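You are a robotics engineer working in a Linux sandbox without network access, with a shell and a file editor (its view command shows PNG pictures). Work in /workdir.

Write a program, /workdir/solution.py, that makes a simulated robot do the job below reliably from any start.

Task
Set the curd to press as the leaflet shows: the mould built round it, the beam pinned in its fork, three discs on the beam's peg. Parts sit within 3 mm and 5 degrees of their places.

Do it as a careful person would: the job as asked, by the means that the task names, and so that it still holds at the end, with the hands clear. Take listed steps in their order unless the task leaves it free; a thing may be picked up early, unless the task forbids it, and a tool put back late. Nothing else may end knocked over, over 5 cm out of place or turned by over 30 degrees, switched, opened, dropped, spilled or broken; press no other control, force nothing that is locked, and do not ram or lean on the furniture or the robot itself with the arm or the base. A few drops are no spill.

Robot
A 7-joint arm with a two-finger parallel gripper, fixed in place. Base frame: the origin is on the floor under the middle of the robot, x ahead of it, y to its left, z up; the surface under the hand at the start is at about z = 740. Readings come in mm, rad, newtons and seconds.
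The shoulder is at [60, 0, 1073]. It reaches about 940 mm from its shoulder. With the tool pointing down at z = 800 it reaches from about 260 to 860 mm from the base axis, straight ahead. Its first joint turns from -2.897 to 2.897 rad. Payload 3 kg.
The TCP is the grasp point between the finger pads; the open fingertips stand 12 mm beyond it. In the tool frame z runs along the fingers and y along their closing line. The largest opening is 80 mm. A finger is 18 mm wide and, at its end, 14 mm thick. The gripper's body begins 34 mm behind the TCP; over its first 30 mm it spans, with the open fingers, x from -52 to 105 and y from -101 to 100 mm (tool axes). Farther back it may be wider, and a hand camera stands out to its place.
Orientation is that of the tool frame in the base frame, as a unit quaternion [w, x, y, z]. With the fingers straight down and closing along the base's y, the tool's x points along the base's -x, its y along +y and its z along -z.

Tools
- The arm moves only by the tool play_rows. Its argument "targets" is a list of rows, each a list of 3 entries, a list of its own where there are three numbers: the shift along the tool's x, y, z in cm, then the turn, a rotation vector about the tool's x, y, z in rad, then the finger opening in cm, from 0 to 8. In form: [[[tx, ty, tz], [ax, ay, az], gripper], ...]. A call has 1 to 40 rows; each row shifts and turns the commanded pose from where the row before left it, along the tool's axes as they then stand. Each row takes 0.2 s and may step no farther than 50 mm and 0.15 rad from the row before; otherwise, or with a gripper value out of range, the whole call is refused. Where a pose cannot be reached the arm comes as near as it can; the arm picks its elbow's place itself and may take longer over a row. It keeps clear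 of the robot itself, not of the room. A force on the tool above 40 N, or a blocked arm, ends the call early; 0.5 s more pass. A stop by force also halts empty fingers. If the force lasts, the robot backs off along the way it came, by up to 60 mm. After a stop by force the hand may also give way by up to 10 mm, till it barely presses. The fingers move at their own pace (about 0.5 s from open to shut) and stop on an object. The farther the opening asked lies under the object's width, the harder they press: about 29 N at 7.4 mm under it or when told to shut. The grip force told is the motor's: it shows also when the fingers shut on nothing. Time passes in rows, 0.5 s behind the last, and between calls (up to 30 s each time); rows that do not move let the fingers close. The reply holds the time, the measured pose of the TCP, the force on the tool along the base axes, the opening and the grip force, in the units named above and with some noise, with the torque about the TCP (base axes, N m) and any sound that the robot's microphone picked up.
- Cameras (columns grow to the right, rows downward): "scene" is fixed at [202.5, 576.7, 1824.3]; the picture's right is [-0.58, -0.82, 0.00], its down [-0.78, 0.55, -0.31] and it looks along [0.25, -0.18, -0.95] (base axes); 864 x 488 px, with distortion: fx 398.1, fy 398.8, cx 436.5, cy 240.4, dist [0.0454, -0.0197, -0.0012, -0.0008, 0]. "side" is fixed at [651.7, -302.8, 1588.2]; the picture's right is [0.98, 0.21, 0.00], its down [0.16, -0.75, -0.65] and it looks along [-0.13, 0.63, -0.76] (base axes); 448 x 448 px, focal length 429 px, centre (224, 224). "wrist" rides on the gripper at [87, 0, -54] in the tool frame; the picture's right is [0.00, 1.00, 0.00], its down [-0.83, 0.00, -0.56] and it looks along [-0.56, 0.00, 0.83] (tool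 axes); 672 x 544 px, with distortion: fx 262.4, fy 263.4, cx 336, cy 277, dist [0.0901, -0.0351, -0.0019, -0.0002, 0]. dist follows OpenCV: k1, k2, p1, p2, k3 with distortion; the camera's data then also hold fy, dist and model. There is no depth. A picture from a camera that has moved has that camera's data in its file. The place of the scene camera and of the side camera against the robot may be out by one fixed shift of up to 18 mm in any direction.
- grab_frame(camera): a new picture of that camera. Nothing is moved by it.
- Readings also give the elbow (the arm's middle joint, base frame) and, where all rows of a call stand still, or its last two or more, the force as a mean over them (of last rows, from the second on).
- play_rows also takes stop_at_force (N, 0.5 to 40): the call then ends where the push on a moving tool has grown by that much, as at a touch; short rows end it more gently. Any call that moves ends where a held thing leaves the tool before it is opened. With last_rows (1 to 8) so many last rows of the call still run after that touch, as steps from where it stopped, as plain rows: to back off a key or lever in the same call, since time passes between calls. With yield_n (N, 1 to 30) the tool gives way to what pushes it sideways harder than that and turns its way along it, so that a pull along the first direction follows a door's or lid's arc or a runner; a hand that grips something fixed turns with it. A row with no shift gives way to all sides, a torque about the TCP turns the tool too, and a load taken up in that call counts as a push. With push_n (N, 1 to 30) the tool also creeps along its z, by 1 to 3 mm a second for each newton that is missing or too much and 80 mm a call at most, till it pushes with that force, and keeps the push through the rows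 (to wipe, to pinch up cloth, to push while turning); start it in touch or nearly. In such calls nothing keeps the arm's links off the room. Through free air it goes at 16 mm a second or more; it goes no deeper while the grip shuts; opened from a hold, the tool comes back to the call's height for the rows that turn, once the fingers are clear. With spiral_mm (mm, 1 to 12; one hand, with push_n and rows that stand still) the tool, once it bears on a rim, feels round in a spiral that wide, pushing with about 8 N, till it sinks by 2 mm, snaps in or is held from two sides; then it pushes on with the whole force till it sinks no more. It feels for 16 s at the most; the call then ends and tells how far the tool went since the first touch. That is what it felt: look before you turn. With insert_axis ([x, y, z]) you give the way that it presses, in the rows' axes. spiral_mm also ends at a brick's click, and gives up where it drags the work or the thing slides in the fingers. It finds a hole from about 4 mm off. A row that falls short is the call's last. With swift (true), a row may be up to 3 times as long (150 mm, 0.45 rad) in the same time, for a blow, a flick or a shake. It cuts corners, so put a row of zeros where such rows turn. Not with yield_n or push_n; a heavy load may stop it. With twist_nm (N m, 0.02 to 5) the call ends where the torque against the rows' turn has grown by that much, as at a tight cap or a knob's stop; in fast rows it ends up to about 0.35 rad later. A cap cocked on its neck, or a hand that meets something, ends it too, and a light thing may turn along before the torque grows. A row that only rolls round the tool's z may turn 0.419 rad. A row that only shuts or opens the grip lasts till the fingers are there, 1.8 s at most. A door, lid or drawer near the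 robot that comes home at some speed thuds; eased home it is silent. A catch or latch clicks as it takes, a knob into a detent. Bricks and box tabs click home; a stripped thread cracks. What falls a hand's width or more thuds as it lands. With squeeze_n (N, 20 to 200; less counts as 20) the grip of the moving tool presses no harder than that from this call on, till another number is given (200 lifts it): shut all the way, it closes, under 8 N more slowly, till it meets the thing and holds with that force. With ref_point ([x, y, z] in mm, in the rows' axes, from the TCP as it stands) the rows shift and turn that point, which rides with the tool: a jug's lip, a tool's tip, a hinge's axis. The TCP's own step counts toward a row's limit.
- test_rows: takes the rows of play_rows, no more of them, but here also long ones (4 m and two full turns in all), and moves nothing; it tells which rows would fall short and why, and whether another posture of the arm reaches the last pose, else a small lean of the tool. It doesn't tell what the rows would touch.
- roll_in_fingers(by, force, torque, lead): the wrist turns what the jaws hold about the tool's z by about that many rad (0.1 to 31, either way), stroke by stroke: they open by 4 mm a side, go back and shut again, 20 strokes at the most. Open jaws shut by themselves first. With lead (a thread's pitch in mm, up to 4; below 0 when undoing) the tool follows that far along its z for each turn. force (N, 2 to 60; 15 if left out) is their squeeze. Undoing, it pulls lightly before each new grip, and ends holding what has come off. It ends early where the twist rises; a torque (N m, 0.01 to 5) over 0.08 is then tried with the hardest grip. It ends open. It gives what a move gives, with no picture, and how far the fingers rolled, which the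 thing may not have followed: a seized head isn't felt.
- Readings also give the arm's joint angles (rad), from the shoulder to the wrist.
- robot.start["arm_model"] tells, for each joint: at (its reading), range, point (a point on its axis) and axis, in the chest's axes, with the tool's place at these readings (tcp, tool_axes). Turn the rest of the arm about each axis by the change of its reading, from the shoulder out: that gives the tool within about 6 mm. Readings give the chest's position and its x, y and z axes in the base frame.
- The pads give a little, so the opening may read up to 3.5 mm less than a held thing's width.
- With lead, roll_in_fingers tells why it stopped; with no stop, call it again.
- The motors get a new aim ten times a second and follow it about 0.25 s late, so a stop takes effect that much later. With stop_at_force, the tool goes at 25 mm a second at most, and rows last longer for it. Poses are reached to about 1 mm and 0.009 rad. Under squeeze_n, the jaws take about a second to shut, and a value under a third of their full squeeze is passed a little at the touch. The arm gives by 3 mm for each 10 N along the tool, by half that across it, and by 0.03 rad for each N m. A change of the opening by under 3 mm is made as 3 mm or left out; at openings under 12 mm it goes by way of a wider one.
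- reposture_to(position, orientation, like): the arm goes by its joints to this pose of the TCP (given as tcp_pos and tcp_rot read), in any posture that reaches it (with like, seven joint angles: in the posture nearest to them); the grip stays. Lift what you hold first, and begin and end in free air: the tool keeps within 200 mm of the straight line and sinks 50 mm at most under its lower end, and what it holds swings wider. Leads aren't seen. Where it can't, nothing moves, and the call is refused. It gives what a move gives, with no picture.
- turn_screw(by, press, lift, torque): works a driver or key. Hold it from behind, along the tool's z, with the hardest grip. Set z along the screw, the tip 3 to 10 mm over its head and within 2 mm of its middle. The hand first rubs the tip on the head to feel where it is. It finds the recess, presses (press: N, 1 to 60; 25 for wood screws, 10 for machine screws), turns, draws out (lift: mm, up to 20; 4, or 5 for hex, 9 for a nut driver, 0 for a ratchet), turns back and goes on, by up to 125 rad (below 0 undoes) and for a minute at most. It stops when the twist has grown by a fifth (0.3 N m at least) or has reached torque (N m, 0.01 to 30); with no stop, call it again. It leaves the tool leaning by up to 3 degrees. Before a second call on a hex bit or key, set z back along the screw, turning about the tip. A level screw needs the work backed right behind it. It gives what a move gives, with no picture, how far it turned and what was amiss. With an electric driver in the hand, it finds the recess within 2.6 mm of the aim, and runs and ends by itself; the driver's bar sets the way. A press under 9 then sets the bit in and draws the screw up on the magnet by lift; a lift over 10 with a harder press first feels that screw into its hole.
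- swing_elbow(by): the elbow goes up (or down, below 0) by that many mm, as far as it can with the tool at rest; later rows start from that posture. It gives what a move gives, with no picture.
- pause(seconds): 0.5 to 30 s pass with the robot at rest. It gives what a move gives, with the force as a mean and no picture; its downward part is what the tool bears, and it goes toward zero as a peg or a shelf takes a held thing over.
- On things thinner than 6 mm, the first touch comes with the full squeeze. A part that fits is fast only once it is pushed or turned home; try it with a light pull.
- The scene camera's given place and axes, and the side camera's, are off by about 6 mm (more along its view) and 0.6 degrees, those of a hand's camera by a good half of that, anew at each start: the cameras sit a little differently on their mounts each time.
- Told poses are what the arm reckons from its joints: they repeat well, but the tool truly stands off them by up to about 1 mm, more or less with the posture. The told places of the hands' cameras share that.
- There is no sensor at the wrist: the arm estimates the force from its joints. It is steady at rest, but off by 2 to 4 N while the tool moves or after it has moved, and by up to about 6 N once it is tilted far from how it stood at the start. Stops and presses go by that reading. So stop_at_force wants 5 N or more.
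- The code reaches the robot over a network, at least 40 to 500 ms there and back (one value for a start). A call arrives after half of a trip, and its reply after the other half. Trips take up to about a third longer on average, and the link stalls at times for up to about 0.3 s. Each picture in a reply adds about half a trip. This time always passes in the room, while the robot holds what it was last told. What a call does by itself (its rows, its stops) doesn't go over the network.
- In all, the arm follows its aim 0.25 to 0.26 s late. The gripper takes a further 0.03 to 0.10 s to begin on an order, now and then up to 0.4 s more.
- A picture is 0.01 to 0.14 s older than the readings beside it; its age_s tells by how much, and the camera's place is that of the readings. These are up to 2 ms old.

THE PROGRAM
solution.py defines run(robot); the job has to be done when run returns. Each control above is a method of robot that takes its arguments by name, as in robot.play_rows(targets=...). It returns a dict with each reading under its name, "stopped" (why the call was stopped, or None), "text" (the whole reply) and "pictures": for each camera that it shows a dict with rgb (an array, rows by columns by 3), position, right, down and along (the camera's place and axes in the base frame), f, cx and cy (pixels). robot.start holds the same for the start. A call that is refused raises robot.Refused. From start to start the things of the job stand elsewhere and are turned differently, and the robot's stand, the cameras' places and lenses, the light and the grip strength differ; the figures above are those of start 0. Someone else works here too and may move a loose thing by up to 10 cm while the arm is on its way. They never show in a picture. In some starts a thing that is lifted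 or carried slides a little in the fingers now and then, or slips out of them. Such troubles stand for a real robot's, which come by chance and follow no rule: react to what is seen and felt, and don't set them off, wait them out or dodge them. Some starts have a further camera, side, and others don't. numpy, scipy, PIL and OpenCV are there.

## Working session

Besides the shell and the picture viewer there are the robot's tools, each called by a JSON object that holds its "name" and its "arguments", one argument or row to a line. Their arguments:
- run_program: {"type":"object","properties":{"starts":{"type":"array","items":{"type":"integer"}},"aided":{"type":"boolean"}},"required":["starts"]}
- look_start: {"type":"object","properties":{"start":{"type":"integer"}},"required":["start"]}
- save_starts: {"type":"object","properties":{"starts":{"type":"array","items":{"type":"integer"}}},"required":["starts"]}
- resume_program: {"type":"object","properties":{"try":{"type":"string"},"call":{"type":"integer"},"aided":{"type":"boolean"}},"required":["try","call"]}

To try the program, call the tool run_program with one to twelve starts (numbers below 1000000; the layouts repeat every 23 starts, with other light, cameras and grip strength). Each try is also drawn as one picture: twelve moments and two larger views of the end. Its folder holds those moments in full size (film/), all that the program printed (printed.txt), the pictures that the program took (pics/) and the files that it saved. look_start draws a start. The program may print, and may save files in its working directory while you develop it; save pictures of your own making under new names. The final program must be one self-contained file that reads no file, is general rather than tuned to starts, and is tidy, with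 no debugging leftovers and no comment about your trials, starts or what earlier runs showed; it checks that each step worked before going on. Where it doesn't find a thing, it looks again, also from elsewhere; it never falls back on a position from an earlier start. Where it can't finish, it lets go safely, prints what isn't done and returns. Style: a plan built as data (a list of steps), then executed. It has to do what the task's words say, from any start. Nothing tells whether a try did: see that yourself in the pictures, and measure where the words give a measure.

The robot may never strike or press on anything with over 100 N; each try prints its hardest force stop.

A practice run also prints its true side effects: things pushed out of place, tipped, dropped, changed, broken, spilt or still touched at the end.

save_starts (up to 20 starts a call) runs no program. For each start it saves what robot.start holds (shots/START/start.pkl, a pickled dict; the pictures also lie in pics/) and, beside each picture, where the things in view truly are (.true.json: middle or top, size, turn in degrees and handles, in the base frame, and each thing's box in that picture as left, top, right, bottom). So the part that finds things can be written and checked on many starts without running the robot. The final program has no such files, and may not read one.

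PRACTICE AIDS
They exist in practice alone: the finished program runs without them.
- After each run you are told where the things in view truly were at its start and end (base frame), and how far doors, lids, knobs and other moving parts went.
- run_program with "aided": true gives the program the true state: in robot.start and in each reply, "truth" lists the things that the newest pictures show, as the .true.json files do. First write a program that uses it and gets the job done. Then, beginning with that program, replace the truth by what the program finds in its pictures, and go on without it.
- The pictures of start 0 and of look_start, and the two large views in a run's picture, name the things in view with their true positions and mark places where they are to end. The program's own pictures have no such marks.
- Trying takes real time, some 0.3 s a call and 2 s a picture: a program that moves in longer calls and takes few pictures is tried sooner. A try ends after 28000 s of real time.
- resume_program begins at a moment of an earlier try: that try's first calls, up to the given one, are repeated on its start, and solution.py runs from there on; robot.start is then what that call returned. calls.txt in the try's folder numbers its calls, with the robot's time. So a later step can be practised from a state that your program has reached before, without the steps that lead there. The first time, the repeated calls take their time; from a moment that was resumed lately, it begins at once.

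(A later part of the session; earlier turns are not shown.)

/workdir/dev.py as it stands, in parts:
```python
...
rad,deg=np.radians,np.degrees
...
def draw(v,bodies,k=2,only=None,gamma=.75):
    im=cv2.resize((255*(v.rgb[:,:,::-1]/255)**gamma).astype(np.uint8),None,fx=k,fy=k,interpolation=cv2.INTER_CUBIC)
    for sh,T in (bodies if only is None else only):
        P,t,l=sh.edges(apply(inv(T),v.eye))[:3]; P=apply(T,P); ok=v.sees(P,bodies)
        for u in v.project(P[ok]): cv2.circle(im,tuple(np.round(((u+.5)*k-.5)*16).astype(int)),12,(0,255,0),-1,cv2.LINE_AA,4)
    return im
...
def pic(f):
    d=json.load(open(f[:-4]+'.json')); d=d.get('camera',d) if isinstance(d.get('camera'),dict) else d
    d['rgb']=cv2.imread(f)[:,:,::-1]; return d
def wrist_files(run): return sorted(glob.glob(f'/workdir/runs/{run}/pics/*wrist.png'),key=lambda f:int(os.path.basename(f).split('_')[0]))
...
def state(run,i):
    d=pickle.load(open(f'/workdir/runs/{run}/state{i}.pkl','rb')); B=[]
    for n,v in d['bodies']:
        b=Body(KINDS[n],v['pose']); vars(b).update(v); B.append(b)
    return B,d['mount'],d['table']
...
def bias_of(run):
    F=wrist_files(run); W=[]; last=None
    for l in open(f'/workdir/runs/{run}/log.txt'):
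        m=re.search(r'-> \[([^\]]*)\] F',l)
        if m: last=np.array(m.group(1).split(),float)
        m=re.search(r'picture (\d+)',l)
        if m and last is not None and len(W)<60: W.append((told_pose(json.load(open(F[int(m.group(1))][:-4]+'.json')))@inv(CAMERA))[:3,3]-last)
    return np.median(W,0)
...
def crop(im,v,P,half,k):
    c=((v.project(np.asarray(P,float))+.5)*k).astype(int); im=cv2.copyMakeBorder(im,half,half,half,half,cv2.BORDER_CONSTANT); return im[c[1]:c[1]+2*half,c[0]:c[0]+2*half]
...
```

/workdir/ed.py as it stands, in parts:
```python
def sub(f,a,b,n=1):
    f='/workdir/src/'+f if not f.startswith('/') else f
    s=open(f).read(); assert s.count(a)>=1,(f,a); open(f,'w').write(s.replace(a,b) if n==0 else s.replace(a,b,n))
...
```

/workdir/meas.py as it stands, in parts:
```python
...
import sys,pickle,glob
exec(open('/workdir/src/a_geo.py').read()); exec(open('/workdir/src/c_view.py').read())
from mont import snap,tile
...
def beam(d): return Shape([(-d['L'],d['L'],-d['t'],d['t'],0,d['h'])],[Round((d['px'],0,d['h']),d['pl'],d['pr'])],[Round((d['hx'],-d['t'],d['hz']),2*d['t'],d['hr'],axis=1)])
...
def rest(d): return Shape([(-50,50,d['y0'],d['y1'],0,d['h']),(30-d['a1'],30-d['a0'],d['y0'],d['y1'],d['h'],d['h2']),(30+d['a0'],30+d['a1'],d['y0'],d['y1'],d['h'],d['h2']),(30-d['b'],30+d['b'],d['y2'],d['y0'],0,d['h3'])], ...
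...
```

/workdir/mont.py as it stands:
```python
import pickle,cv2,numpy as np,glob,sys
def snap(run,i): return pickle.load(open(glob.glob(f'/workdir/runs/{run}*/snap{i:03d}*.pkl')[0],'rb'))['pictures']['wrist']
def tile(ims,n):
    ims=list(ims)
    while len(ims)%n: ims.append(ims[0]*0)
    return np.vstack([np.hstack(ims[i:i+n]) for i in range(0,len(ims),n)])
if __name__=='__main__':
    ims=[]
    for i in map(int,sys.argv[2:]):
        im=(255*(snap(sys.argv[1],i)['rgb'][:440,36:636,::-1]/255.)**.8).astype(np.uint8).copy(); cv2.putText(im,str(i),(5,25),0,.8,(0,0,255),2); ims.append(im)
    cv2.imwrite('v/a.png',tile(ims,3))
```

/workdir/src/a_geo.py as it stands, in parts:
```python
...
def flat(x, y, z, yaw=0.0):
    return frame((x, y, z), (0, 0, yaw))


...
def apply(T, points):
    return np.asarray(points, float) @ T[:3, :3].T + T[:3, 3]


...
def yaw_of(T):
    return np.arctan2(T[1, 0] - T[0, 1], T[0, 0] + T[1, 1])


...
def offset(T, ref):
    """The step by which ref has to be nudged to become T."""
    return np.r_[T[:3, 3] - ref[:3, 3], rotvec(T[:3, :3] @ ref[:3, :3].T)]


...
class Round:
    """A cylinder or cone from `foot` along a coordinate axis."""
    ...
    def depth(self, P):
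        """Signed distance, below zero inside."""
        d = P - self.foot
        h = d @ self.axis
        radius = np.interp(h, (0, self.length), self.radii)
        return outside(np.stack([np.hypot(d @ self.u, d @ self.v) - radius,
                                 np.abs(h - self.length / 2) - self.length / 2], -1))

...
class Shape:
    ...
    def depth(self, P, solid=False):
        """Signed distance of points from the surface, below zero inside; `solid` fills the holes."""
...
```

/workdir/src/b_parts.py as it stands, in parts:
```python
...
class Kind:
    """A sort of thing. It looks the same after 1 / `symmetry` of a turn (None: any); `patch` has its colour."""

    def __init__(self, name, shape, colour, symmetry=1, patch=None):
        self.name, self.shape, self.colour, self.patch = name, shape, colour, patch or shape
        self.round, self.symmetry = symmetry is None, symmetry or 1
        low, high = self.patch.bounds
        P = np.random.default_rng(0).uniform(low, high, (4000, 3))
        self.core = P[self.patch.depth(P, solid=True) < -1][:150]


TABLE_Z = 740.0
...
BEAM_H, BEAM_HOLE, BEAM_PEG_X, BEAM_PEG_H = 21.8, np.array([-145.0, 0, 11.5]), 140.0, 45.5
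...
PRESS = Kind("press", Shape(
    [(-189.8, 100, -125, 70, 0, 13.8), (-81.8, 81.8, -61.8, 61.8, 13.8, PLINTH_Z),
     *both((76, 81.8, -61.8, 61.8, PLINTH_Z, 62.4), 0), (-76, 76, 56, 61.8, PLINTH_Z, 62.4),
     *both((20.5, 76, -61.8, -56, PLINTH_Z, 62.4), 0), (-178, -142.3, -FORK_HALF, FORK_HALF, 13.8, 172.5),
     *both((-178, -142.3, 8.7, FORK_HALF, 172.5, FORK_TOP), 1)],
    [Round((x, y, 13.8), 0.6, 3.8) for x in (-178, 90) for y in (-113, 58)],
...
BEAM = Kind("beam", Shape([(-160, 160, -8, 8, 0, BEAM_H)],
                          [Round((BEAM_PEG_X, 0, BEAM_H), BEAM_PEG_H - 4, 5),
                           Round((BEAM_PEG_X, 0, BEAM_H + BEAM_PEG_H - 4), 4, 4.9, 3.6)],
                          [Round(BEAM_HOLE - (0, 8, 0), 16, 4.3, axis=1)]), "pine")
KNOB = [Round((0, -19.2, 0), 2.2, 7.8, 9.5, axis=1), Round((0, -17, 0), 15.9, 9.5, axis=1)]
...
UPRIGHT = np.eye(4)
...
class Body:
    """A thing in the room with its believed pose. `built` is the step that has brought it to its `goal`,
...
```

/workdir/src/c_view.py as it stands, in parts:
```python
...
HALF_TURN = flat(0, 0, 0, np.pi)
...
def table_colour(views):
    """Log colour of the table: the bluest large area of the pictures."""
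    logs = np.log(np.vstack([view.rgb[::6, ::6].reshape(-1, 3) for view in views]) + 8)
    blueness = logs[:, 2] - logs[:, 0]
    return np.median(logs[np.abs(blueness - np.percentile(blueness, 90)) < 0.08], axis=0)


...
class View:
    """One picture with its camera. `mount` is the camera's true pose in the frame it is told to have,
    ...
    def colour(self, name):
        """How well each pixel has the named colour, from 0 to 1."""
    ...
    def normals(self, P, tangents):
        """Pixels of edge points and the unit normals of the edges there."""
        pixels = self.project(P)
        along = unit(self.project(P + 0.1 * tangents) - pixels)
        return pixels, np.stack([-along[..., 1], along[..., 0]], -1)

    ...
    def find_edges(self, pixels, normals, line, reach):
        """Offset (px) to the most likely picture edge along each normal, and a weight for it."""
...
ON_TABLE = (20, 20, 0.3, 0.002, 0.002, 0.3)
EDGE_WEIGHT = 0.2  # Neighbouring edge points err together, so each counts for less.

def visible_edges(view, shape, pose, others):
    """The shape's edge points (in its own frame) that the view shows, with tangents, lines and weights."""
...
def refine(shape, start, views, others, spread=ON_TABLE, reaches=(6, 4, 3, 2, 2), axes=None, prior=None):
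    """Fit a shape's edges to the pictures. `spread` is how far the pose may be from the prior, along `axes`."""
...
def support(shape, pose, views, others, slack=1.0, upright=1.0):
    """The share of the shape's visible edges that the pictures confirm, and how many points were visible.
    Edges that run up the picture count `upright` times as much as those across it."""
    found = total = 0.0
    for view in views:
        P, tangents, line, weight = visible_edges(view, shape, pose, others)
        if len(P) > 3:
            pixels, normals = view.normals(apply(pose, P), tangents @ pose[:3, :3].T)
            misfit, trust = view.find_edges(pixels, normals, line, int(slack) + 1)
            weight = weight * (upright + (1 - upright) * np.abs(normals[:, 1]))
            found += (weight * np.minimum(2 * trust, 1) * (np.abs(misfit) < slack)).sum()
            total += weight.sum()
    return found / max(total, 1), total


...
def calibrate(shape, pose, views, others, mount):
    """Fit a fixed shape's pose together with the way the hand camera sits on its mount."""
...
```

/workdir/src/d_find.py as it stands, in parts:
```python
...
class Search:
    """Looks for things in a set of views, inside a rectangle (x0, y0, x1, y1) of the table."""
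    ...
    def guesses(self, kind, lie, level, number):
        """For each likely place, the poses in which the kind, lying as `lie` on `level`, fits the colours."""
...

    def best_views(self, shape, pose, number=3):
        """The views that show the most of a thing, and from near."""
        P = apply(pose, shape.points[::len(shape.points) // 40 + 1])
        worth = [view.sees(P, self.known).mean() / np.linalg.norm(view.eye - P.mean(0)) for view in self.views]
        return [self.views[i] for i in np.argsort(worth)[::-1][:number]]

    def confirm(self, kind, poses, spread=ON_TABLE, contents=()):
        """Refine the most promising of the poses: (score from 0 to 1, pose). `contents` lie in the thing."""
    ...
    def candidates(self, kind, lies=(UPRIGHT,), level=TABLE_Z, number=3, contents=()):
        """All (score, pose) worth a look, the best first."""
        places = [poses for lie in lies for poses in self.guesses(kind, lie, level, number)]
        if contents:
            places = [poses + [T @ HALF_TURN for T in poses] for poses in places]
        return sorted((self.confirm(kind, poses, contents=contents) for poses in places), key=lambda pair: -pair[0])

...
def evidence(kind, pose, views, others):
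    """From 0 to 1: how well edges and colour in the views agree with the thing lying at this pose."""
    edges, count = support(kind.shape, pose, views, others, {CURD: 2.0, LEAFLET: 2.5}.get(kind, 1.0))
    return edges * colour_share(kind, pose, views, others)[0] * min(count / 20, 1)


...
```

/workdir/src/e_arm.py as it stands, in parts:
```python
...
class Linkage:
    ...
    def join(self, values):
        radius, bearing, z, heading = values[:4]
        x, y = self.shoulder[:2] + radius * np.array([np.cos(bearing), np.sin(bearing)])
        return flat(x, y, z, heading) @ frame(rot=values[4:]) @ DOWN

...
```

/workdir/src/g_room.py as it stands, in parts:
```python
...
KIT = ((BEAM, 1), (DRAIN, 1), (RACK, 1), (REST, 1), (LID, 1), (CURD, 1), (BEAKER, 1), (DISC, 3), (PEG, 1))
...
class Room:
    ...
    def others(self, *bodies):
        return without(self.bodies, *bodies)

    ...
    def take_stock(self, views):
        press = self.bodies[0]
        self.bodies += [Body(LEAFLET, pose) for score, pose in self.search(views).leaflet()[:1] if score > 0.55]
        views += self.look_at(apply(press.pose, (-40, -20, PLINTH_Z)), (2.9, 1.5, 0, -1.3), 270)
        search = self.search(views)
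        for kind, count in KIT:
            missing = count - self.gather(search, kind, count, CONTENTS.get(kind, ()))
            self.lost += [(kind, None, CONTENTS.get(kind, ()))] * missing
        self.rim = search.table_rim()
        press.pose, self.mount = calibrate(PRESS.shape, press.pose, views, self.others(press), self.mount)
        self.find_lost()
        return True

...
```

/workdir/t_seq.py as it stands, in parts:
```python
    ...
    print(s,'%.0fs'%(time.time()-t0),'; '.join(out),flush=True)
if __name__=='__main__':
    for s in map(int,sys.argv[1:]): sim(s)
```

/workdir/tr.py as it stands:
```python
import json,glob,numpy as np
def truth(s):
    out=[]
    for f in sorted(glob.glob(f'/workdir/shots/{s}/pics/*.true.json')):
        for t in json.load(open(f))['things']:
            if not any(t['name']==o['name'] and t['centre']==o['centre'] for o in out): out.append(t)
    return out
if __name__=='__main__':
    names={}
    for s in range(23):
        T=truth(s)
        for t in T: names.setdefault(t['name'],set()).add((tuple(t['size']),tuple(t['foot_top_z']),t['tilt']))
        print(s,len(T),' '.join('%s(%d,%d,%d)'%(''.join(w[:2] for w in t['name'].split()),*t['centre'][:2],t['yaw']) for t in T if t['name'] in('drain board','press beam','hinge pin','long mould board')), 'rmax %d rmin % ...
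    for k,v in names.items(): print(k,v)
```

```bash
cd /workdir; cat > /tmp/bm.py <<'E'
from dev import *
def survey(run):
    F=wrist_files(run); b=bias_of(run)
    V=[View(pic(f),80,None,None,b) for f in F[1:11]]; tab=table_colour(V)
    for v in V: v.table=tab
    eyes=np.array([v.eye[:2] for v in V]); area=(*(eyes.min(0)-450),*(eyes.max(0)+450))
    for s,T in Search(V,area,[]).candidates(PRESS,number=2):
        P,M=calibrate(PRESS.shape,T,V,[],np.eye(4))
        if evidence(PRESS,P,V,[])>.6: break
    V+=[View(pic(f),80,M,tab,b) for f in F[11:15]]
    return V,area,Body(PRESS,P,True),M
if __name__=='__main__':
    run=sys.argv[1]
    V,area,press,M=survey(run); B,M2,tab=state(run,-1); print(offset(M,UPRIGHT).round(4),offset(M2,UPRIGHT).round(4))
    S=Search(V,area,[press,B[1]])
    for poses in S.guesses(BEAM,UPRIGHT,TABLE_Z,3)[:1]:
        views=S.best_views(BEAM.shape,poses[0]); print('place',[V.index(v) for v in views]); ims=[]
        for p in poses:
            f=refine(BEAM.shape,p,views,S.known)
            print(p[:3,3].round(1),round(deg(yaw_of(p)),1),'sup %.2f'%support(BEAM.shape,p,views[:2],S.known,2.5)[0],'->',f[:3,3].round(1),round(deg(yaw_of(f)),1),'ev %.2f'%evidence(BEAM,f,views,S.known),[support(BEAM.shape,f,[v],S.known) for v in views])
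        for v in views: ims.append(draw(v,[(BEAM.shape,f)]+S.known,1,only=[(BEAM.shape,f)]))
        cv2.imwrite('v/a.png',np.hstack(ims))
E
rm -f v/a.png; ./py /tmp/bm.py 024_start45
```

```text
[-0.3234 -3.2831  0.2484  0.0019 -0.0076  0.0051] [-0.7005 -4.1062 -0.1584 -0.0002 -0.0064  0.0049]
place [12, 13, 11]
[349.6 334.5 740. ] 135.0 sup 0.79 -> [350.5 335.3 740.4] 135.5 ev 0.79 [(np.float64(0.7970779645601803), np.float64(386.0848774440784)), (np.float64(0.821105609882332), np.float64(384.65746156924274)), (np.float64(0.8034584602595497), np.float64(352.2390824265978))]
[349.6 334.5 740. ] -45.0 sup 0.83 -> [350.1 335.8 740.3] -44.4 ev 0.83 [(np.float64(0.9442342840311407), np.float64(390.7736247686365)), (np.float64(0.8819565304344544), np.float64(404.16813206192546)), (np.float64(0.7005093044923976), np.float64(387.4289691245674))]
```

View /workdir/v/a.png

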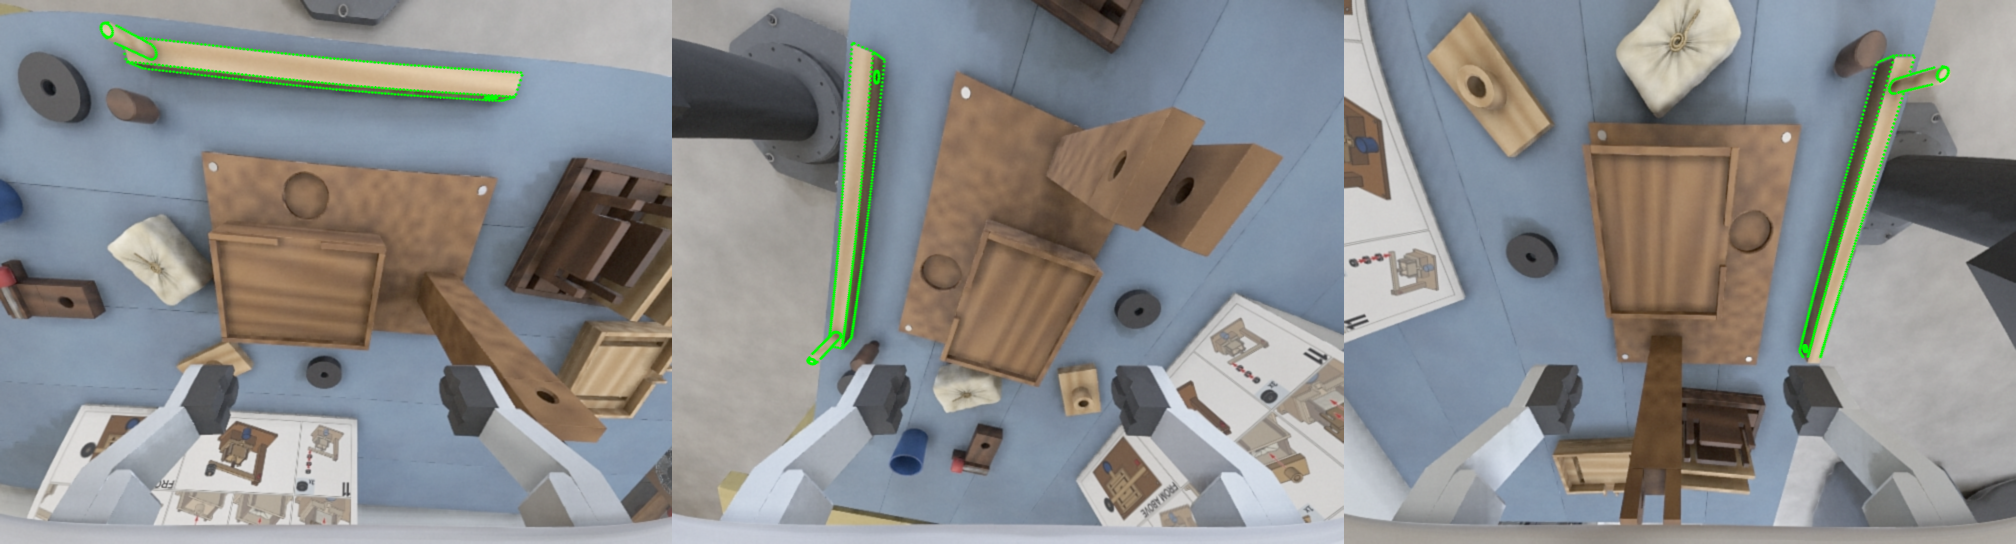

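```bash
cd /workdir; cat ed.py; cat > /tmp/e.py <<'E'
from ed import *
sub('c_view.py','''    Edges that run up the picture count `upright` times as much as those across it."""''','''    Edges that run up the picture count `upright` times as much as those across it; no long edge outweighs the rest."""''')
sub('c_view.py','''            weight = weight * (upright + (1 - upright) * np.abs(normals[:, 1]))
''','''            weight = weight * (upright + (1 - upright) * np.abs(normals[:, 1]))
            weight *= np.minimum(LONG_EDGE / np.bincount(line)[line], 1)
''')
sub('c_view.py','''EDGE_WEIGHT = 0.2 ''','''LONG_EDGE = 32
EDGE_WEIGHT = 0.2 ''')
sub('g_room.py','''        search = self.search(views)
        for kind, count in KIT:''','''        press.pose, self.mount = calibrate(PRESS.shape, press.pose, views, self.others(press), self.mount)
        search = self.search(views)
        for kind, count in KIT:''')
E
PYTHONPATH=. python3 /tmp/e.py
cat > /tmp/bm2.py <<'E'
sys_path=__import__('sys').path.append('/tmp')
from dev import *
from bm import survey
import dev
runs=sorted(os.path.basename(r) for r in glob.glob('runs/02[34]_*'))[int(sys.argv[1])::2]
for run in runs:
    if run=='024_start34': continue
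    V,area,press,M=survey(run); B,M2,tab=state(run,-1)
    press.pose,M=calibrate(PRESS.shape,press.pose,V,[B[1]],M)
    S=Search(V,area,[press,B[1]]); out=[]
    poses=S.guesses(BEAM,UPRIGHT,TABLE_Z,3)[0]; views=S.best_views(BEAM.shape,poses[0])
    for L in (1000,32,20,12):
        dev.LONG_EDGE=L
        s,T=S.confirm(BEAM,poses)
        alt=[evidence(BEAM,refine(BEAM.shape,T@D,views,S.known),views,S.known) for D in (HALF_TURN,flat(22,0,0),flat(-22,0,0))]
        out.append('%.2f|'%s+' '.join('%.2f'%a for a in alt))
    print(run,'   '.join(out),flush=True)
E
(./py /tmp/bm2.py 0 > /tmp/o0 2>&1 & ./py /tmp/bm2.py 1 > /tmp/o1 2>&1; wait); cat /tmp/o0 /tmp/o1
```

```text
def sub(f,a,b,n=1):
    f='/workdir/src/'+f if not f.startswith('/') else f
    s=open(f).read(); assert s.count(a)>=1,(f,a); open(f,'w').write(s.replace(a,b) if n==0 else s.replace(a,b,n))
def between(f,a,b,new):
    f='/workdir/src/'+f if not f.startswith('/') else f
    s=open(f).read(); i=s.index(a); j=s.index(b,i+1) if b else len(s); open(f,'w').write(s[:i]+new+s[j:])
023_start10 0.87|0.79 0.68 0.74   0.84|0.66 0.56 0.61   0.83|0.61 0.52 0.55   0.83|0.60 0.49 0.52
023_start13 0.85|0.77 0.64 0.68   0.83|0.63 0.49 0.53   0.82|0.58 0.42 0.46   0.82|0.58 0.38 0.43
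023_start6 0.81|0.75 0.68 0.63   0.78|0.65 0.57 0.49   0.76|0.60 0.52 0.42   0.77|0.60 0.49 0.40
024_start10 0.86|0.78 0.67 0.73   0.83|0.66 0.56 0.60   0.82|0.61 0.52 0.54   0.82|0.61 0.49 0.50
024_start25 0.90|0.85 0.69 0.77   0.84|0.73 0.55 0.62   0.83|0.68 0.49 0.56   0.83|0.68 0.47 0.53
024_start30 0.90|0.83 0.70 0.74   0.82|0.69 0.51 0.57   0.80|0.64 0.44 0.51   0.80|0.64 0.40 0.47
024_start41 0.87|0.81 0.74 0.70   0.78|0.66 0.59 0.54   0.75|0.61 0.53 0.48   0.74|0.61 0.49 0.45
024_start45 0.84|0.78 0.63 0.66   0.81|0.66 0.47 0.51   0.80|0.62 0.41 0.45   0.79|0.60 0.37 0.42
023_start12 0.81|0.73 0.61 0.65   0.77|0.60 0.46 0.50   0.76|0.55 0.40 0.43   0.77|0.56 0.37 0.39
023_start5 0.85|0.83 0.69 0.72   0.79|0.73 0.55 0.58   0.76|0.69 0.49 0.52   0.76|0.68 0.46 0.50
023_start9 0.92|0.80 0.80 0.72   0.87|0.63 0.66 0.54   0.86|0.57 0.59 0.47   0.86|0.57 0.54 0.43
024_start24 0.93|0.85 0.71 0.71   0.89|0.72 0.54 0.54   0.88|0.67 0.47 0.47   0.88|0.67 0.43 0.45
024_start26 0.92|0.82 0.67 0.71   0.86|0.68 0.50 0.53   0.85|0.62 0.42 0.45   0.86|0.63 0.38 0.42
024_start31 0.87|0.79 0.72 0.66   0.81|0.65 0.57 0.50   0.79|0.59 0.49 0.43   0.79|0.60 0.45 0.41
024_start40 0.89|0.79 0.81 0.70   0.82|0.64 0.68 0.56   0.79|0.58 0.62 0.50   0.78|0.58 0.57 0.46
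024_start44 0.89|0.82 0.66 0.73   0.86|0.69 0.51 0.57   0.86|0.64 0.46 0.51   0.86|0.65 0.43 0.47
024_start5 0.86|0.81 0.70 0.70   0.81|0.71 0.56 0.56   0.79|0.67 0.51 0.49   0.79|0.67 0.48 0.46
```

```bash
cd /workdir; cat > /tmp/bm3.py <<'E'
__import__('sys').path.append('/tmp')
from dev import *
from bm import survey
rows=[]
for run in sys.argv[1:]:
    V,area,press,M=survey(run); B,M2,tab=state(run,-1)
    press.pose,M=calibrate(PRESS.shape,press.pose,V,[B[1]],M)
    S=Search(V,area,[press,B[1]]); poses=S.guesses(BEAM,UPRIGHT,TABLE_Z,3)[0]; views=S.best_views(BEAM.shape,poses[0])
    s,T=S.confirm(BEAM,poses); ims=[]
    for v in views:
        im=draw(v,[],4); P,t,l,w=visible_edges(v,BEAM.shape,T,S.known); px,n=v.normals(apply(T,P),t@T[:3,:3].T); m,tr=v.find_edges(px,n,l,2)
        for u,a,b in zip(px,m,tr): cv2.circle(im,tuple(((u+.5)*4).astype(int)),1,(0,255,0) if abs(a)<1 and b>.3 else (0,0,255),-1)
        for x in (140,-145): ims.append(crop(im,v,apply(T,(x,0,30)),160,4))
    rows.append(np.hstack(ims))
cv2.imwrite('v/a.png',np.vstack(rows))
E
rm -f v/a.png; ./py /tmp/bm3.py 023_start5 024_start41 023_start6
```

```text
(no output)
```

View /workdir/v/a.png

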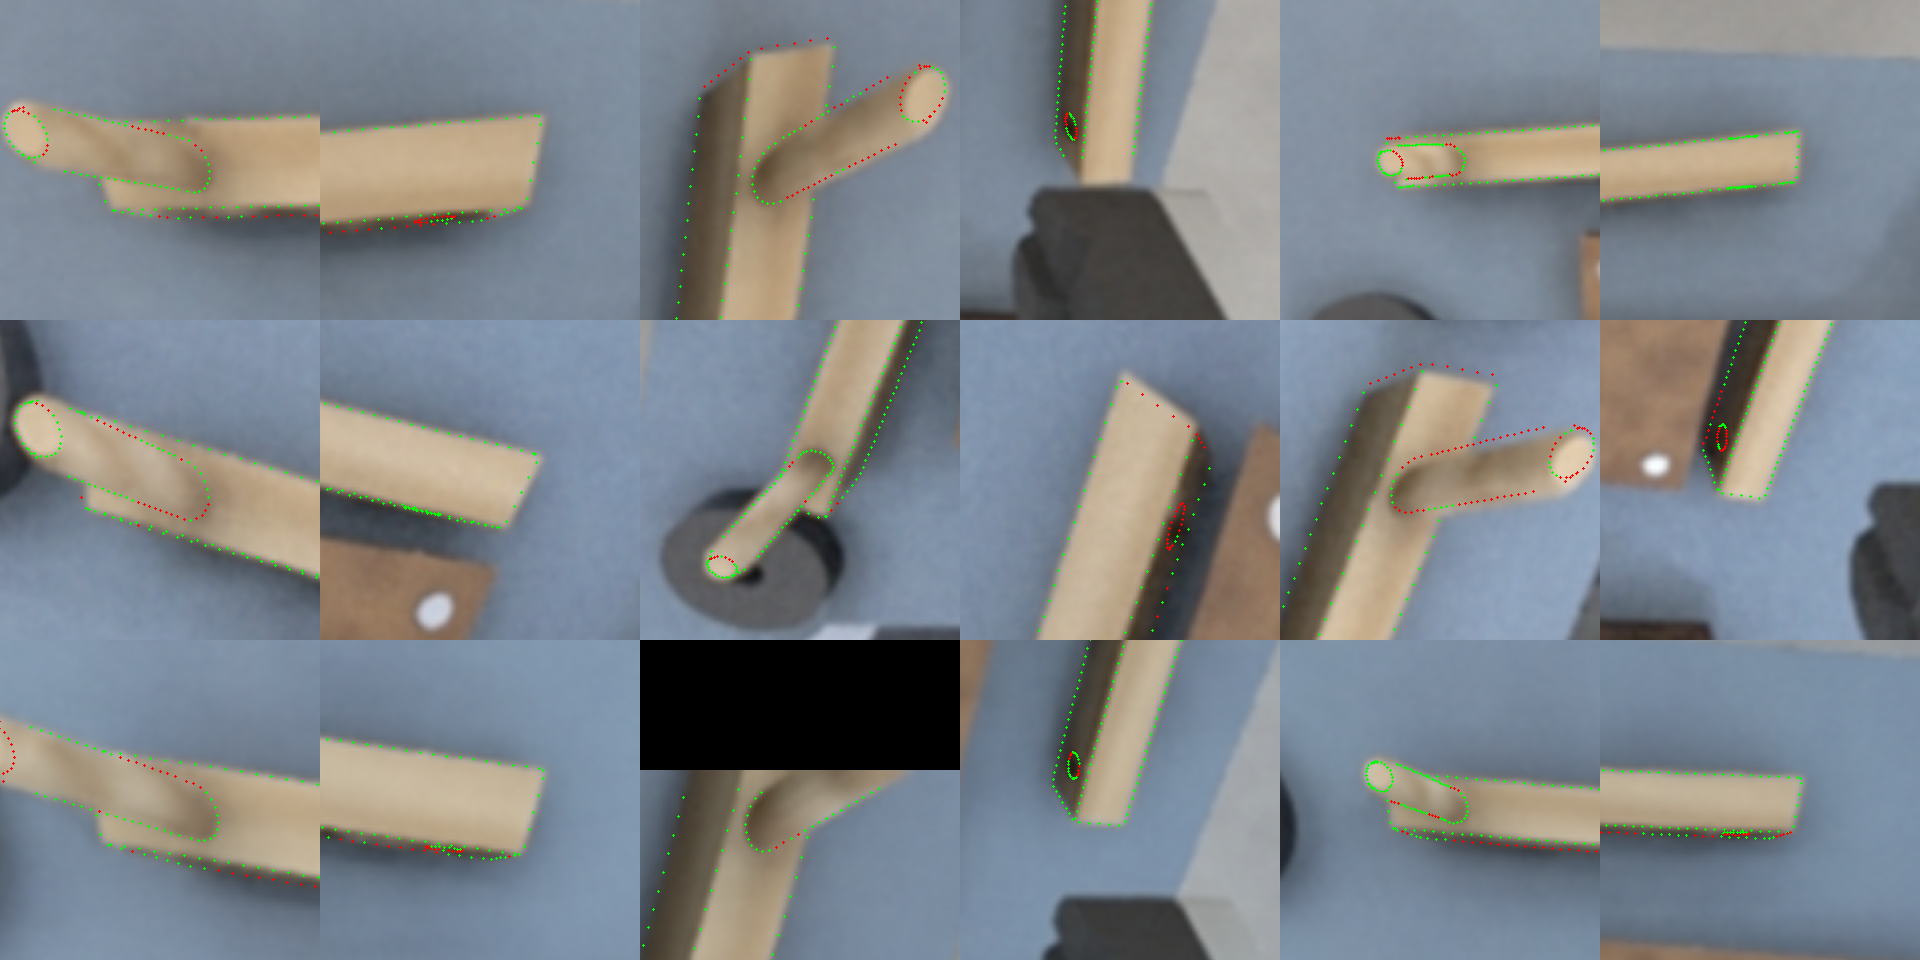

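```bash
cd /workdir; cat > /tmp/e.py <<'E'
from ed import *
sub('b_parts.py','''    """A sort of thing. It looks the same after 1 / `symmetry` of a turn (None: any); `patch` has its colour."""

    def __init__(self, name, shape, colour, symmetry=1, patch=None):''','''    """A sort of thing. It looks the same after 1 / `symmetry` of a turn (None: any). The `patch` has its colour,
    and so have the `marks`: points in a small piece that tells one end from the other."""

    def __init__(self, name, shape, colour, symmetry=1, patch=None, marks=()):''')
sub('b_parts.py','''self.core = P[self.patch.depth(P, solid=True) < -1][:150]''','''self.core = np.vstack([P[self.patch.depth(P, solid=True) < -1][:150], *marks])''')
sub('b_parts.py','''                          [Round(BEAM_HOLE - (0, 8, 0), 16, 4.3, axis=1)]), "pine")''','''                          [Round(BEAM_HOLE - (0, 8, 0), 16, 4.3, axis=1)]), "pine",
            marks=[(BEAM_PEG_X, 0, BEAM_H + z) for z in np.linspace(12, 42, 75)])''')
E
PYTHONPATH=. python3 /tmp/e.py; grep -n "class Kind" -A12 src/a_geo.py src/b_parts.py | head -20
sed -i 's/for L in (1000,32,20,12)/for L in (1000,32)/' /tmp/bm2.py
(./py /tmp/bm2.py 0 > /tmp/o0 2>&1 & ./py /tmp/bm2.py 1 > /tmp/o1 2>&1; wait); cat /tmp/o0 /tmp/o1
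```

```text
src/b_parts.py:13:class Kind:
src/b_parts.py-14-    """A sort of thing. It looks the same after 1 / `symmetry` of a turn (None: any). The `patch` has its colour,
src/b_parts.py-15-    and so have the `marks`: points in a small piece that tells one end from the other."""
src/b_parts.py-16-
src/b_parts.py-17-    def __init__(self, name, shape, colour, symmetry=1, patch=None, marks=()):
src/b_parts.py-18-        self.name, self.shape, self.colour, self.patch = name, shape, colour, patch or shape
src/b_parts.py-19-        self.round, self.symmetry = symmetry is None, symmetry or 1
src/b_parts.py-20-        low, high = self.patch.bounds
src/b_parts.py-21-        P = np.random.default_rng(0).uniform(low, high, (4000, 3))
src/b_parts.py-22-        self.core = np.vstack([P[self.patch.depth(P, solid=True) < -1][:150], *marks])
src/b_parts.py-23-
src/b_parts.py-24-
src/b_parts.py-25-TABLE_Z = 740.0
023_start10 0.87|0.69 0.45 0.67   0.84|0.57 0.38 0.56
023_start13 0.86|0.63 0.43 0.55   0.83|0.52 0.32 0.42
023_start6 0.81|0.67 0.53 0.57   0.78|0.58 0.45 0.44
024_start10 0.86|0.68 0.45 0.67   0.83|0.57 0.37 0.55
024_start25 0.91|0.70 0.46 0.65   0.86|0.60 0.36 0.52
024_start30 0.90|0.68 0.48 0.62   0.83|0.57 0.35 0.48
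024_start41 0.88|0.64 0.53 0.58   0.79|0.52 0.42 0.45
024_start45 0.84|0.65 0.42 0.50   0.81|0.55 0.31 0.38
023_start12 0.82|0.58 0.40 0.53   0.78|0.48 0.31 0.41
023_start5 0.86|0.82 0.48 0.66   0.79|0.72 0.38 0.53
023_start9 0.92|0.61 0.68 0.59   0.87|0.48 0.56 0.44
024_start24 0.94|0.65 0.48 0.55   0.89|0.55 0.37 0.41
024_start26 0.92|0.62 0.44 0.53   0.87|0.51 0.33 0.40
024_start31 0.88|0.63 0.54 0.51   0.81|0.51 0.42 0.38
024_start40 0.89|0.63 0.70 0.66   0.82|0.51 0.59 0.53
024_start44 0.90|0.64 0.44 0.60   0.87|0.54 0.34 0.47
024_start5 0.86|0.81 0.48 0.64   0.81|0.70 0.39 0.51
```

```bash
cd /workdir; cat > /tmp/e.py <<'E'
from ed import *
sub('d_find.py','''    def best_views(self, shape, pose, number=3):
        """The views that show the most of a thing, and from near."""
''','''    def best_views(self, shape, pose):
        """The views that show the most of a thing, and from near. It takes more of them to cover both ends of the beam."""
''')
sub('d_find.py','''np.argsort(worth)[::-1][:number]]''','''np.argsort(worth)[::-1][:7 if shape is BEAM.shape else 3]]''')
E
PYTHONPATH=. python3 /tmp/e.py; grep -n "best_views" src/*.py
(./py /tmp/bm2.py 0 > /tmp/o0 2>&1 & ./py /tmp/bm2.py 1 > /tmp/o1 2>&1; wait); cat /tmp/o0 /tmp/o1
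```

```text
src/d_find.py:84:    def best_views(self, shape, pose):
src/d_find.py:94:        views = self.best_views(kind.shape, poses[0])
src/d_find.py:112:        return best_fit(kind, beside(pose, 6), self.best_views(kind.shape, pose), self.known)
023_start10 0.89|0.69 0.48 0.64   0.86|0.58 0.40 0.53
023_start13 0.90|0.66 0.47 0.55   0.87|0.56 0.36 0.44
023_start6 0.88|0.66 0.55 0.58   0.84|0.57 0.46 0.44
024_start10 0.89|0.75 0.46 0.64   0.86|0.64 0.37 0.52
024_start25 0.89|0.73 0.45 0.63   0.85|0.64 0.35 0.51
024_start30 0.88|0.69 0.46 0.63   0.83|0.58 0.35 0.50
024_start41 0.87|0.65 0.54 0.62   0.82|0.55 0.43 0.49
024_start45 0.86|0.66 0.48 0.57   0.82|0.56 0.36 0.44
023_start12 0.85|0.65 0.44 0.53   0.82|0.54 0.34 0.40
023_start5 0.90|0.73 0.49 0.67   0.87|0.62 0.39 0.53
023_start9 0.94|0.59 0.53 0.52   0.90|0.47 0.41 0.39
024_start24 0.93|0.62 0.55 0.55   0.90|0.53 0.43 0.42
024_start26 0.90|0.61 0.48 0.54   0.87|0.52 0.38 0.44
024_start31 0.85|0.59 0.44 0.51   0.79|0.48 0.33 0.38
024_start40 0.92|0.68 0.70 0.66   0.87|0.56 0.61 0.55
024_start44 0.92|0.69 0.46 0.66   0.89|0.59 0.37 0.53
024_start5 0.88|0.70 0.48 0.66   0.86|0.59 0.38 0.53
```

```bash
cd /workdir; for r in runs/01[2-9]_* runs/02*; do echo "$(basename $r) $(tail -1 $r/log.txt 2>/dev/null | cut -c1-330)"; done | grep -v '^[^ ]* *$' | tail -62
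```

```text
015_start12     TRUTH short mould board [359.0, 534.0, 839.0] 45.0 5
015_start13     TRUTH drain board [408.0, 617.0, 752.0] -37.0 0
015_start14     TRUTH curd bundle [534.0, 432.0, 831.0] 135.0 0
015_start15    #246 picture 51
015_start19    #317 picture 68
015_start20    #93 t207 play 2  -> [ 198.2  776.6 1049.3] F[2.7 0.6 0.8] w79.9 g0 {'out of reach, approached as far as the arm can': 'row 1 (row 1: the arm is stretched; short by 7.0 mm and 0.0 rad)'}
015_start4     TRUTH curd bundle [384.0, 488.0, 831.0] -45.0 0
015_start9    #134 picture 33
016_start1 uni [-1.   -0.84  2.54  0.26 -0.12 -0.08]
017_start1 FAILED 13 ['the pressing board does not go in', 'there is no free way for the arm', 'there is no free way for the arm', 'there is no free way for the arm', 'there is no free way for the arm', 'there is no free way for the arm', 'there is no free way for the arm', 'there is no free way for the arm', 'there is no free way for the 
017_start14 DONE []
017_start4 FAILED 13 ['the pressing peg is not where it was', 'there is no free way for the arm', 'there is no free way for the arm', 'there is no free way for the arm', 'there is no free way for the arm', 'there is no free way for the arm', 'there is no free way for the arm', 'there is no free way for the arm', 'there is no free way for t
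017_start9 FAILED 5 ['the long board does not go in']
018_start12 DONE ['0:the beaker is not where it was', '4:the curd does not go in', '4:it slipped out of the fingers', '6:the long board does not go in', '7:the pressing board does not go in']
018_start13 FAILED 10 ['10:the hinge pin is not in its place', '10:there is no way to grip the hinge pin', '10:there is no way to grip the hinge pin', '10:there is no way to grip the hinge pin', '10:there is no way to grip the hinge pin', '10:there is no way to grip the hinge pin', '10:there is no way to grip the hinge pin', '10:there is no
018_start15 DONE ['9:it slipped out of the fingers']
018_start19 DONE ['4:the curd is not where it was']
018_start20 DONE []
018_start9 FAILED 3 ['3:it slipped out of the fingers', '3:the short board is not to be seen', '3:the short board is not to be seen', '3:the short board is not to be seen', '3:the short board is not to be seen', '3:the short board is not to be seen', '3:the short board is not to be seen', '3:the short board is not to be seen', '3:the short
019_start2 DROP beam 97.20315410285205
019_start3 DROP beam 50.634556011491185
019_start6 DROP beam 72.51852922372201
019_start7    #276 t579 play 3  -> [403.7 320.3 851.7] F[0.2 0.4 0.8] w79.9 g0 
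019_start8 DROP beam 40.7272172559898
020_start5    #53 t107 play 4  -> [709.3 534.3 783.5] F[ 1.3 -0.3  1.5] w0.0 g0 stopped in row 4: F passed its limit at 46 N (the readings are from after the stop); cp is now the measured one
021_start10 DONE None ['-1:the pressing board is not where it was', '1:slid 3/5', '4:slid 3/0', '4:the curd does not go in', '4:the curd does not go in', '4:the curd does not go in', '4:the curd does not go in', '4:the curd does not go in', '4:the curd does not go in', '4:the curd does not go in', '4:the curd does not go in', '4:slid 4/3', 
021_start16 STOPPED there is no place to put the drain board down ['1:there is no free way for the arm', '1:there is no place to put the drain board', '1:there is no place to put the drain board', '1:there is no place to put the drain board', '1:there is no place to put the drain board', '1:there is no place to put the drain board', '1:ther
021_start5 STOPPED there is no way to grip the disc ['-1:the disc is not where it was', '-1:the disc is not where it was', '-1:the disc is not where it was', '-1:the disc is not where it was', '-1:the disc is not where it was', '-1:the disc is not where it was', '-1:the disc is not where it was', '-1:the disc is not where it was', '-1:the 
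022_start16 DONE None ['5:slid 3/0', '11:slid 2/5', '11:slid 3/5']
022_start9 FAILED 12 ['2:slid 3/2', '3:slid 5/3', '3:unbuilt short board', '4:slid 20/30', '4:the curd has slid too far in the fingers', '4:slid 17/25', '4:unbuilt curd', '6:slid 21/19', '6:the long board has slid too far in the f', '6:slid 7/3', '6:slid 8/4', '7:the pressing board does not go in', '8:slid 3/2', '9:the fingers met somethin
023_start10 STOPPED there is no way to grip the curd ['-1:there is no way to grip the curd', '-1:there is no way to grip the curd', '-1:there is no way to grip the curd', '-1:there is no way to grip the curd', '-1:there is no way to grip the curd', '-1:there is no way to grip the curd', '-1:there is no way to grip the curd', '-1:there is no
023_start12 DONE None ['4:it slipped out of the fingers', '7:it slipped out of the fingers', '8:it slipped out of the fingers']
023_start13 DONE None []
023_start5 STOPPED the beaker is not where it was ['0:it slipped out of the fingers', '0:the beaker is not where it was', '0:the beaker is not where it was', '0:the beaker is not where it was', '0:the beaker is not where it was', '0:the beaker is not where it was', '0:the beaker is not where it was']
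023_start6 DONE None ['11:the disc is not where it was']
023_start9 DONE None ['0:the beaker is not where it was']
024_start10 DONE None ['6:slid 5/0']
024_start24 DONE None []
024_start25 DONE None ['9:unbuilt beam']
024_start26 DONE None []
024_start30 DONE None []
024_start31 DONE None ['4:unbuilt curd']
024_start34 FAILED -1 ['-1:the press is not to be seen', '-1:the press is not to be seen', '-1:the press is not to be seen', '-1:the press is not to be seen', '-1:the press is not to be seen', '-1:the press is not to be seen', '-1:the press is not to be seen', '-1:the press is not to be seen', '-1:the press is not to be seen', '-1:the press
024_start40 DONE None ['1:slid 4/1', '13:the disc is not where it was']
024_start41 FAILED 13 ['0:the beaker is not where it was', '1:the drain board is not where it was', '1:slid 2/3', '4:unbuilt curd', '6:slid 8/0', '10:it slipped out of the fingers']
024_start44 DONE None ['0:the beaker is not where it was', '7:the pressing board does not go in', '7:the pressing board is not where it was', '12:it slipped out of the fingers', '13:slid 7/0']
024_start45 FAILED 10 ['9:unbuilt beam', '9:unbuilt beam', '9:the fingers met something beside the bea', '10:slid 1/5', '10:slid 2/5', '10:the hinge pin has slid too far in the fi', '10:slid 1/4', '10:slid 1/5', '10:the hinge pin has slid too far in the fi']
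024_start5 FAILED 13 ['5:the long board does not go in', '12:it slipped out of the fingers']
```

```bash
cd /workdir; for s in 2 3 6 8; do tail -12 runs/019_start$s/log.txt | cut -c1-160; done
```

```text
   #272 t528 play 3  -> [150.4 534.  915.3] F[-1.4  1.  -0.5] w79.5 g0 
   #273 t529 play 6  -> [150.1 533.7 945.5] F[ 0.4  0.2 -0.4] w79.5 g0 
   #274 t530 play 3  -> [150.1 533.8 945.4] F[ 0.6  0.2 -0.3] w79.5 g0 
   #275 t535 play 22  -> [173.5 587.1 952.5] F[-0.3  1.4 -1.8] w79.5 g0 
   #276 picture 83
   #277 t540 play 17  -> [206.3 520.2 953.1] F[-0.2  0.2 -1. ] w79.5 g0 
   #278 picture 84
   #279 t544 play 18  -> [140.2 477.1 951.9] F[0.  0.6 0.6] w79.5 g0 
   #280 picture 85
   #281 t548 play 17  -> [ 92.6 527.7 952.1] F[-0.3 -0.1 -1.5] w79.5 g0 
   #282 picture 86
DROP beam 97.20315410285205
   #278 t544 play 3  -> [340.  367.1 855.9] F[-0.2  0.3  0.7] w79.6 g0 
   #279 t545 play 6  -> [340.1 366.9 886.3] F[-0.5  0.1  0.1] w79.6 g0 
   #280 t547 play 3  -> [340.1 366.9 886.3] F[-0.5  0.   0. ] w79.6 g0 
   #281 t553 play 28  -> [385.1 403.3 951.8] F[-0.2 -1.   0.7] w79.6 g0 
   #282 picture 83
   #283 t558 play 18  -> [383.7 328.4 951.8] F[-0.5  0.5 -1.2] w79.6 g0 
   #284 picture 84
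   #285 t562 play 18  -> [305.  321.4 952.6] F[ 0.6 -0.4  0.6] w79.6 g0 
   #286 picture 85
   #287 t566 play 17  -> [286.8 388.7 952.8] F[ 0.8 -0.7  1.3] w79.6 g0 
   #288 picture 86
DROP beam 50.634556011491185
   #268 t610 play 3  -> [301.5 421.8 879.6] F[ 0.4 -1.5  0. ] w79.9 g0 
   #269 t612 play 6  -> [301.6 421.8 908.9] F[-0.2 -3.9 -1.5] w79.9 g0 
   #270 t614 play 3  -> [301.6 421.9 908.9] F[-0.2 -3.9 -1.4] w79.9 g0 
   #271 t618 play 20  -> [341.3 463.6 952.2] F[-0.7 -1.8 -0.4] w79.9 g0 
   #272 picture 79
   #273 t624 play 18  -> [349.3 389.8 952.1] F[-1.4 -1.9 -0.9] w79.9 g0 
   #274 picture 80
   #275 t629 play 18  -> [272.7 372.1 952.5] F[ 0.1 -2.1 -1. ] w79.9 g0 
   #276 picture 81
   #277 t634 play 17  -> [246.  436.3 952.2] F[ 0.4 -2.5  0. ] w79.9 g0 
   #278 picture 82
DROP beam 72.51852922372201
   #251 t530 play 6  -> [251.9 375.4 876.5] F[-4.  -0.6  1.8] w80.0 g0 
   #252 t532 play 3  -> [251.9 375.5 876.4] F[-3.9 -0.6  1.7] w80.0 g0 
   #253 t537 play 23  -> [290.  418.5 952.9] F[-2.7  1.9 -0.9] w80.0 g0 
   #254 picture 74
    TRUTH press beam [311.0, 314.0, 775.0] -45.0 0
   #255 t542 play 18  -> [301.5 345.2 952.2] F[-2.1  0.8 -1. ] w80.0 g0 
   #256 picture 75
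   #257 t547 play 18  -> [225.4 324.2 952. ] F[-2.9  0.3 -0.3] w80.0 g0 
   #258 picture 76
   #259 t551 play 17  -> [195.6 387.6 952. ] F[-3.2 -1.9  0.6] w80.0 g0 
   #260 picture 77
DROP beam 40.7272172559898
```

```bash
cd /workdir; cat mont.py; cat > /tmp/v.py <<'E'
from dev import *
ims=[]
for s in (2,3,6,8):
    F=wrist_files(f'019_start{s}'); ims+= [cv2.resize(cv2.imread(f),None,fx=.7,fy=.7) for f in F[-3:-1]]
cv2.imwrite('v/a.png',np.vstack([np.hstack(ims[:4]),np.hstack(ims[4:])]))
E
rm -f v/a.png; ./py /tmp/v.py; grep -n "DROP" runs/019_start2/log.txt runs/019_start3/log.txt | head -30; grep -n "slipped" -A12 runs/018_start15/log.txt | grep -v '   #' | head
```

```text
import pickle,cv2,numpy as np,glob,sys
def snap(run,i): return pickle.load(open(glob.glob(f'/workdir/runs/{run}*/snap{i:03d}*.pkl')[0],'rb'))['pictures']['wrist']
def tile(ims,n):
    ims=list(ims)
    while len(ims)%n: ims.append(ims[0]*0)
    return np.vstack([np.hstack(ims[i:i+n]) for i in range(0,len(ims),n)])
if __name__=='__main__':
    ims=[]
    for i in map(int,sys.argv[2:]):
        im=(255*(snap(sys.argv[1],i)['rgb'][:440,36:636,::-1]/255.)**.8).astype(np.uint8).copy(); cv2.putText(im,str(i),(5,25),0,.8,(0,0,255),2); ims.append(im)
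    cv2.imwrite('v/a.png',tile(ims,3))
runs/019_start2/log.txt:59:DROP beaker 98.04722420201912
runs/019_start2/log.txt:92:DROP pressing peg 43.792739356194296
runs/019_start2/log.txt:123:DROP hinge pin 65.3708231136012
runs/019_start2/log.txt:156:DROP pressing board 88.88928967325774
runs/019_start2/log.txt:189:DROP curd 41.60785278480862
runs/019_start2/log.txt:221:DROP short board 107.15833113934241
runs/019_start2/log.txt:255:DROP short board 90.31035016049977
runs/019_start2/log.txt:286:DROP long board 104.76796718668469
runs/019_start2/log.txt:318:DROP long board 90.4465381684451
runs/019_start2/log.txt:365:DROP beam 97.20315410285205
runs/019_start3/log.txt:60:DROP beaker 46.82942664870236
runs/019_start3/log.txt:93:DROP pressing peg 73.51145509990414
runs/019_start3/log.txt:125:DROP hinge pin 53.640263982249294
runs/019_start3/log.txt:157:DROP pressing board 87.17140914009983
runs/019_start3/log.txt:190:DROP curd 42.45639920132654
runs/019_start3/log.txt:223:DROP short board 79.50185029519136
runs/019_start3/log.txt:275:DROP long board 61.797060520973204
runs/019_start3/log.txt:306:DROP long board 61.57656781078509
runs/019_start3/log.txt:338:DROP drain board 100.45361464292881
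runs/019_start3/log.txt:369:DROP beam 50.634556011491185
492: TROUBLE it slipped out of the fingers
493- >recover
497- >find beam 
--
715:DONE ['9:it slipped out of the fingers']
```

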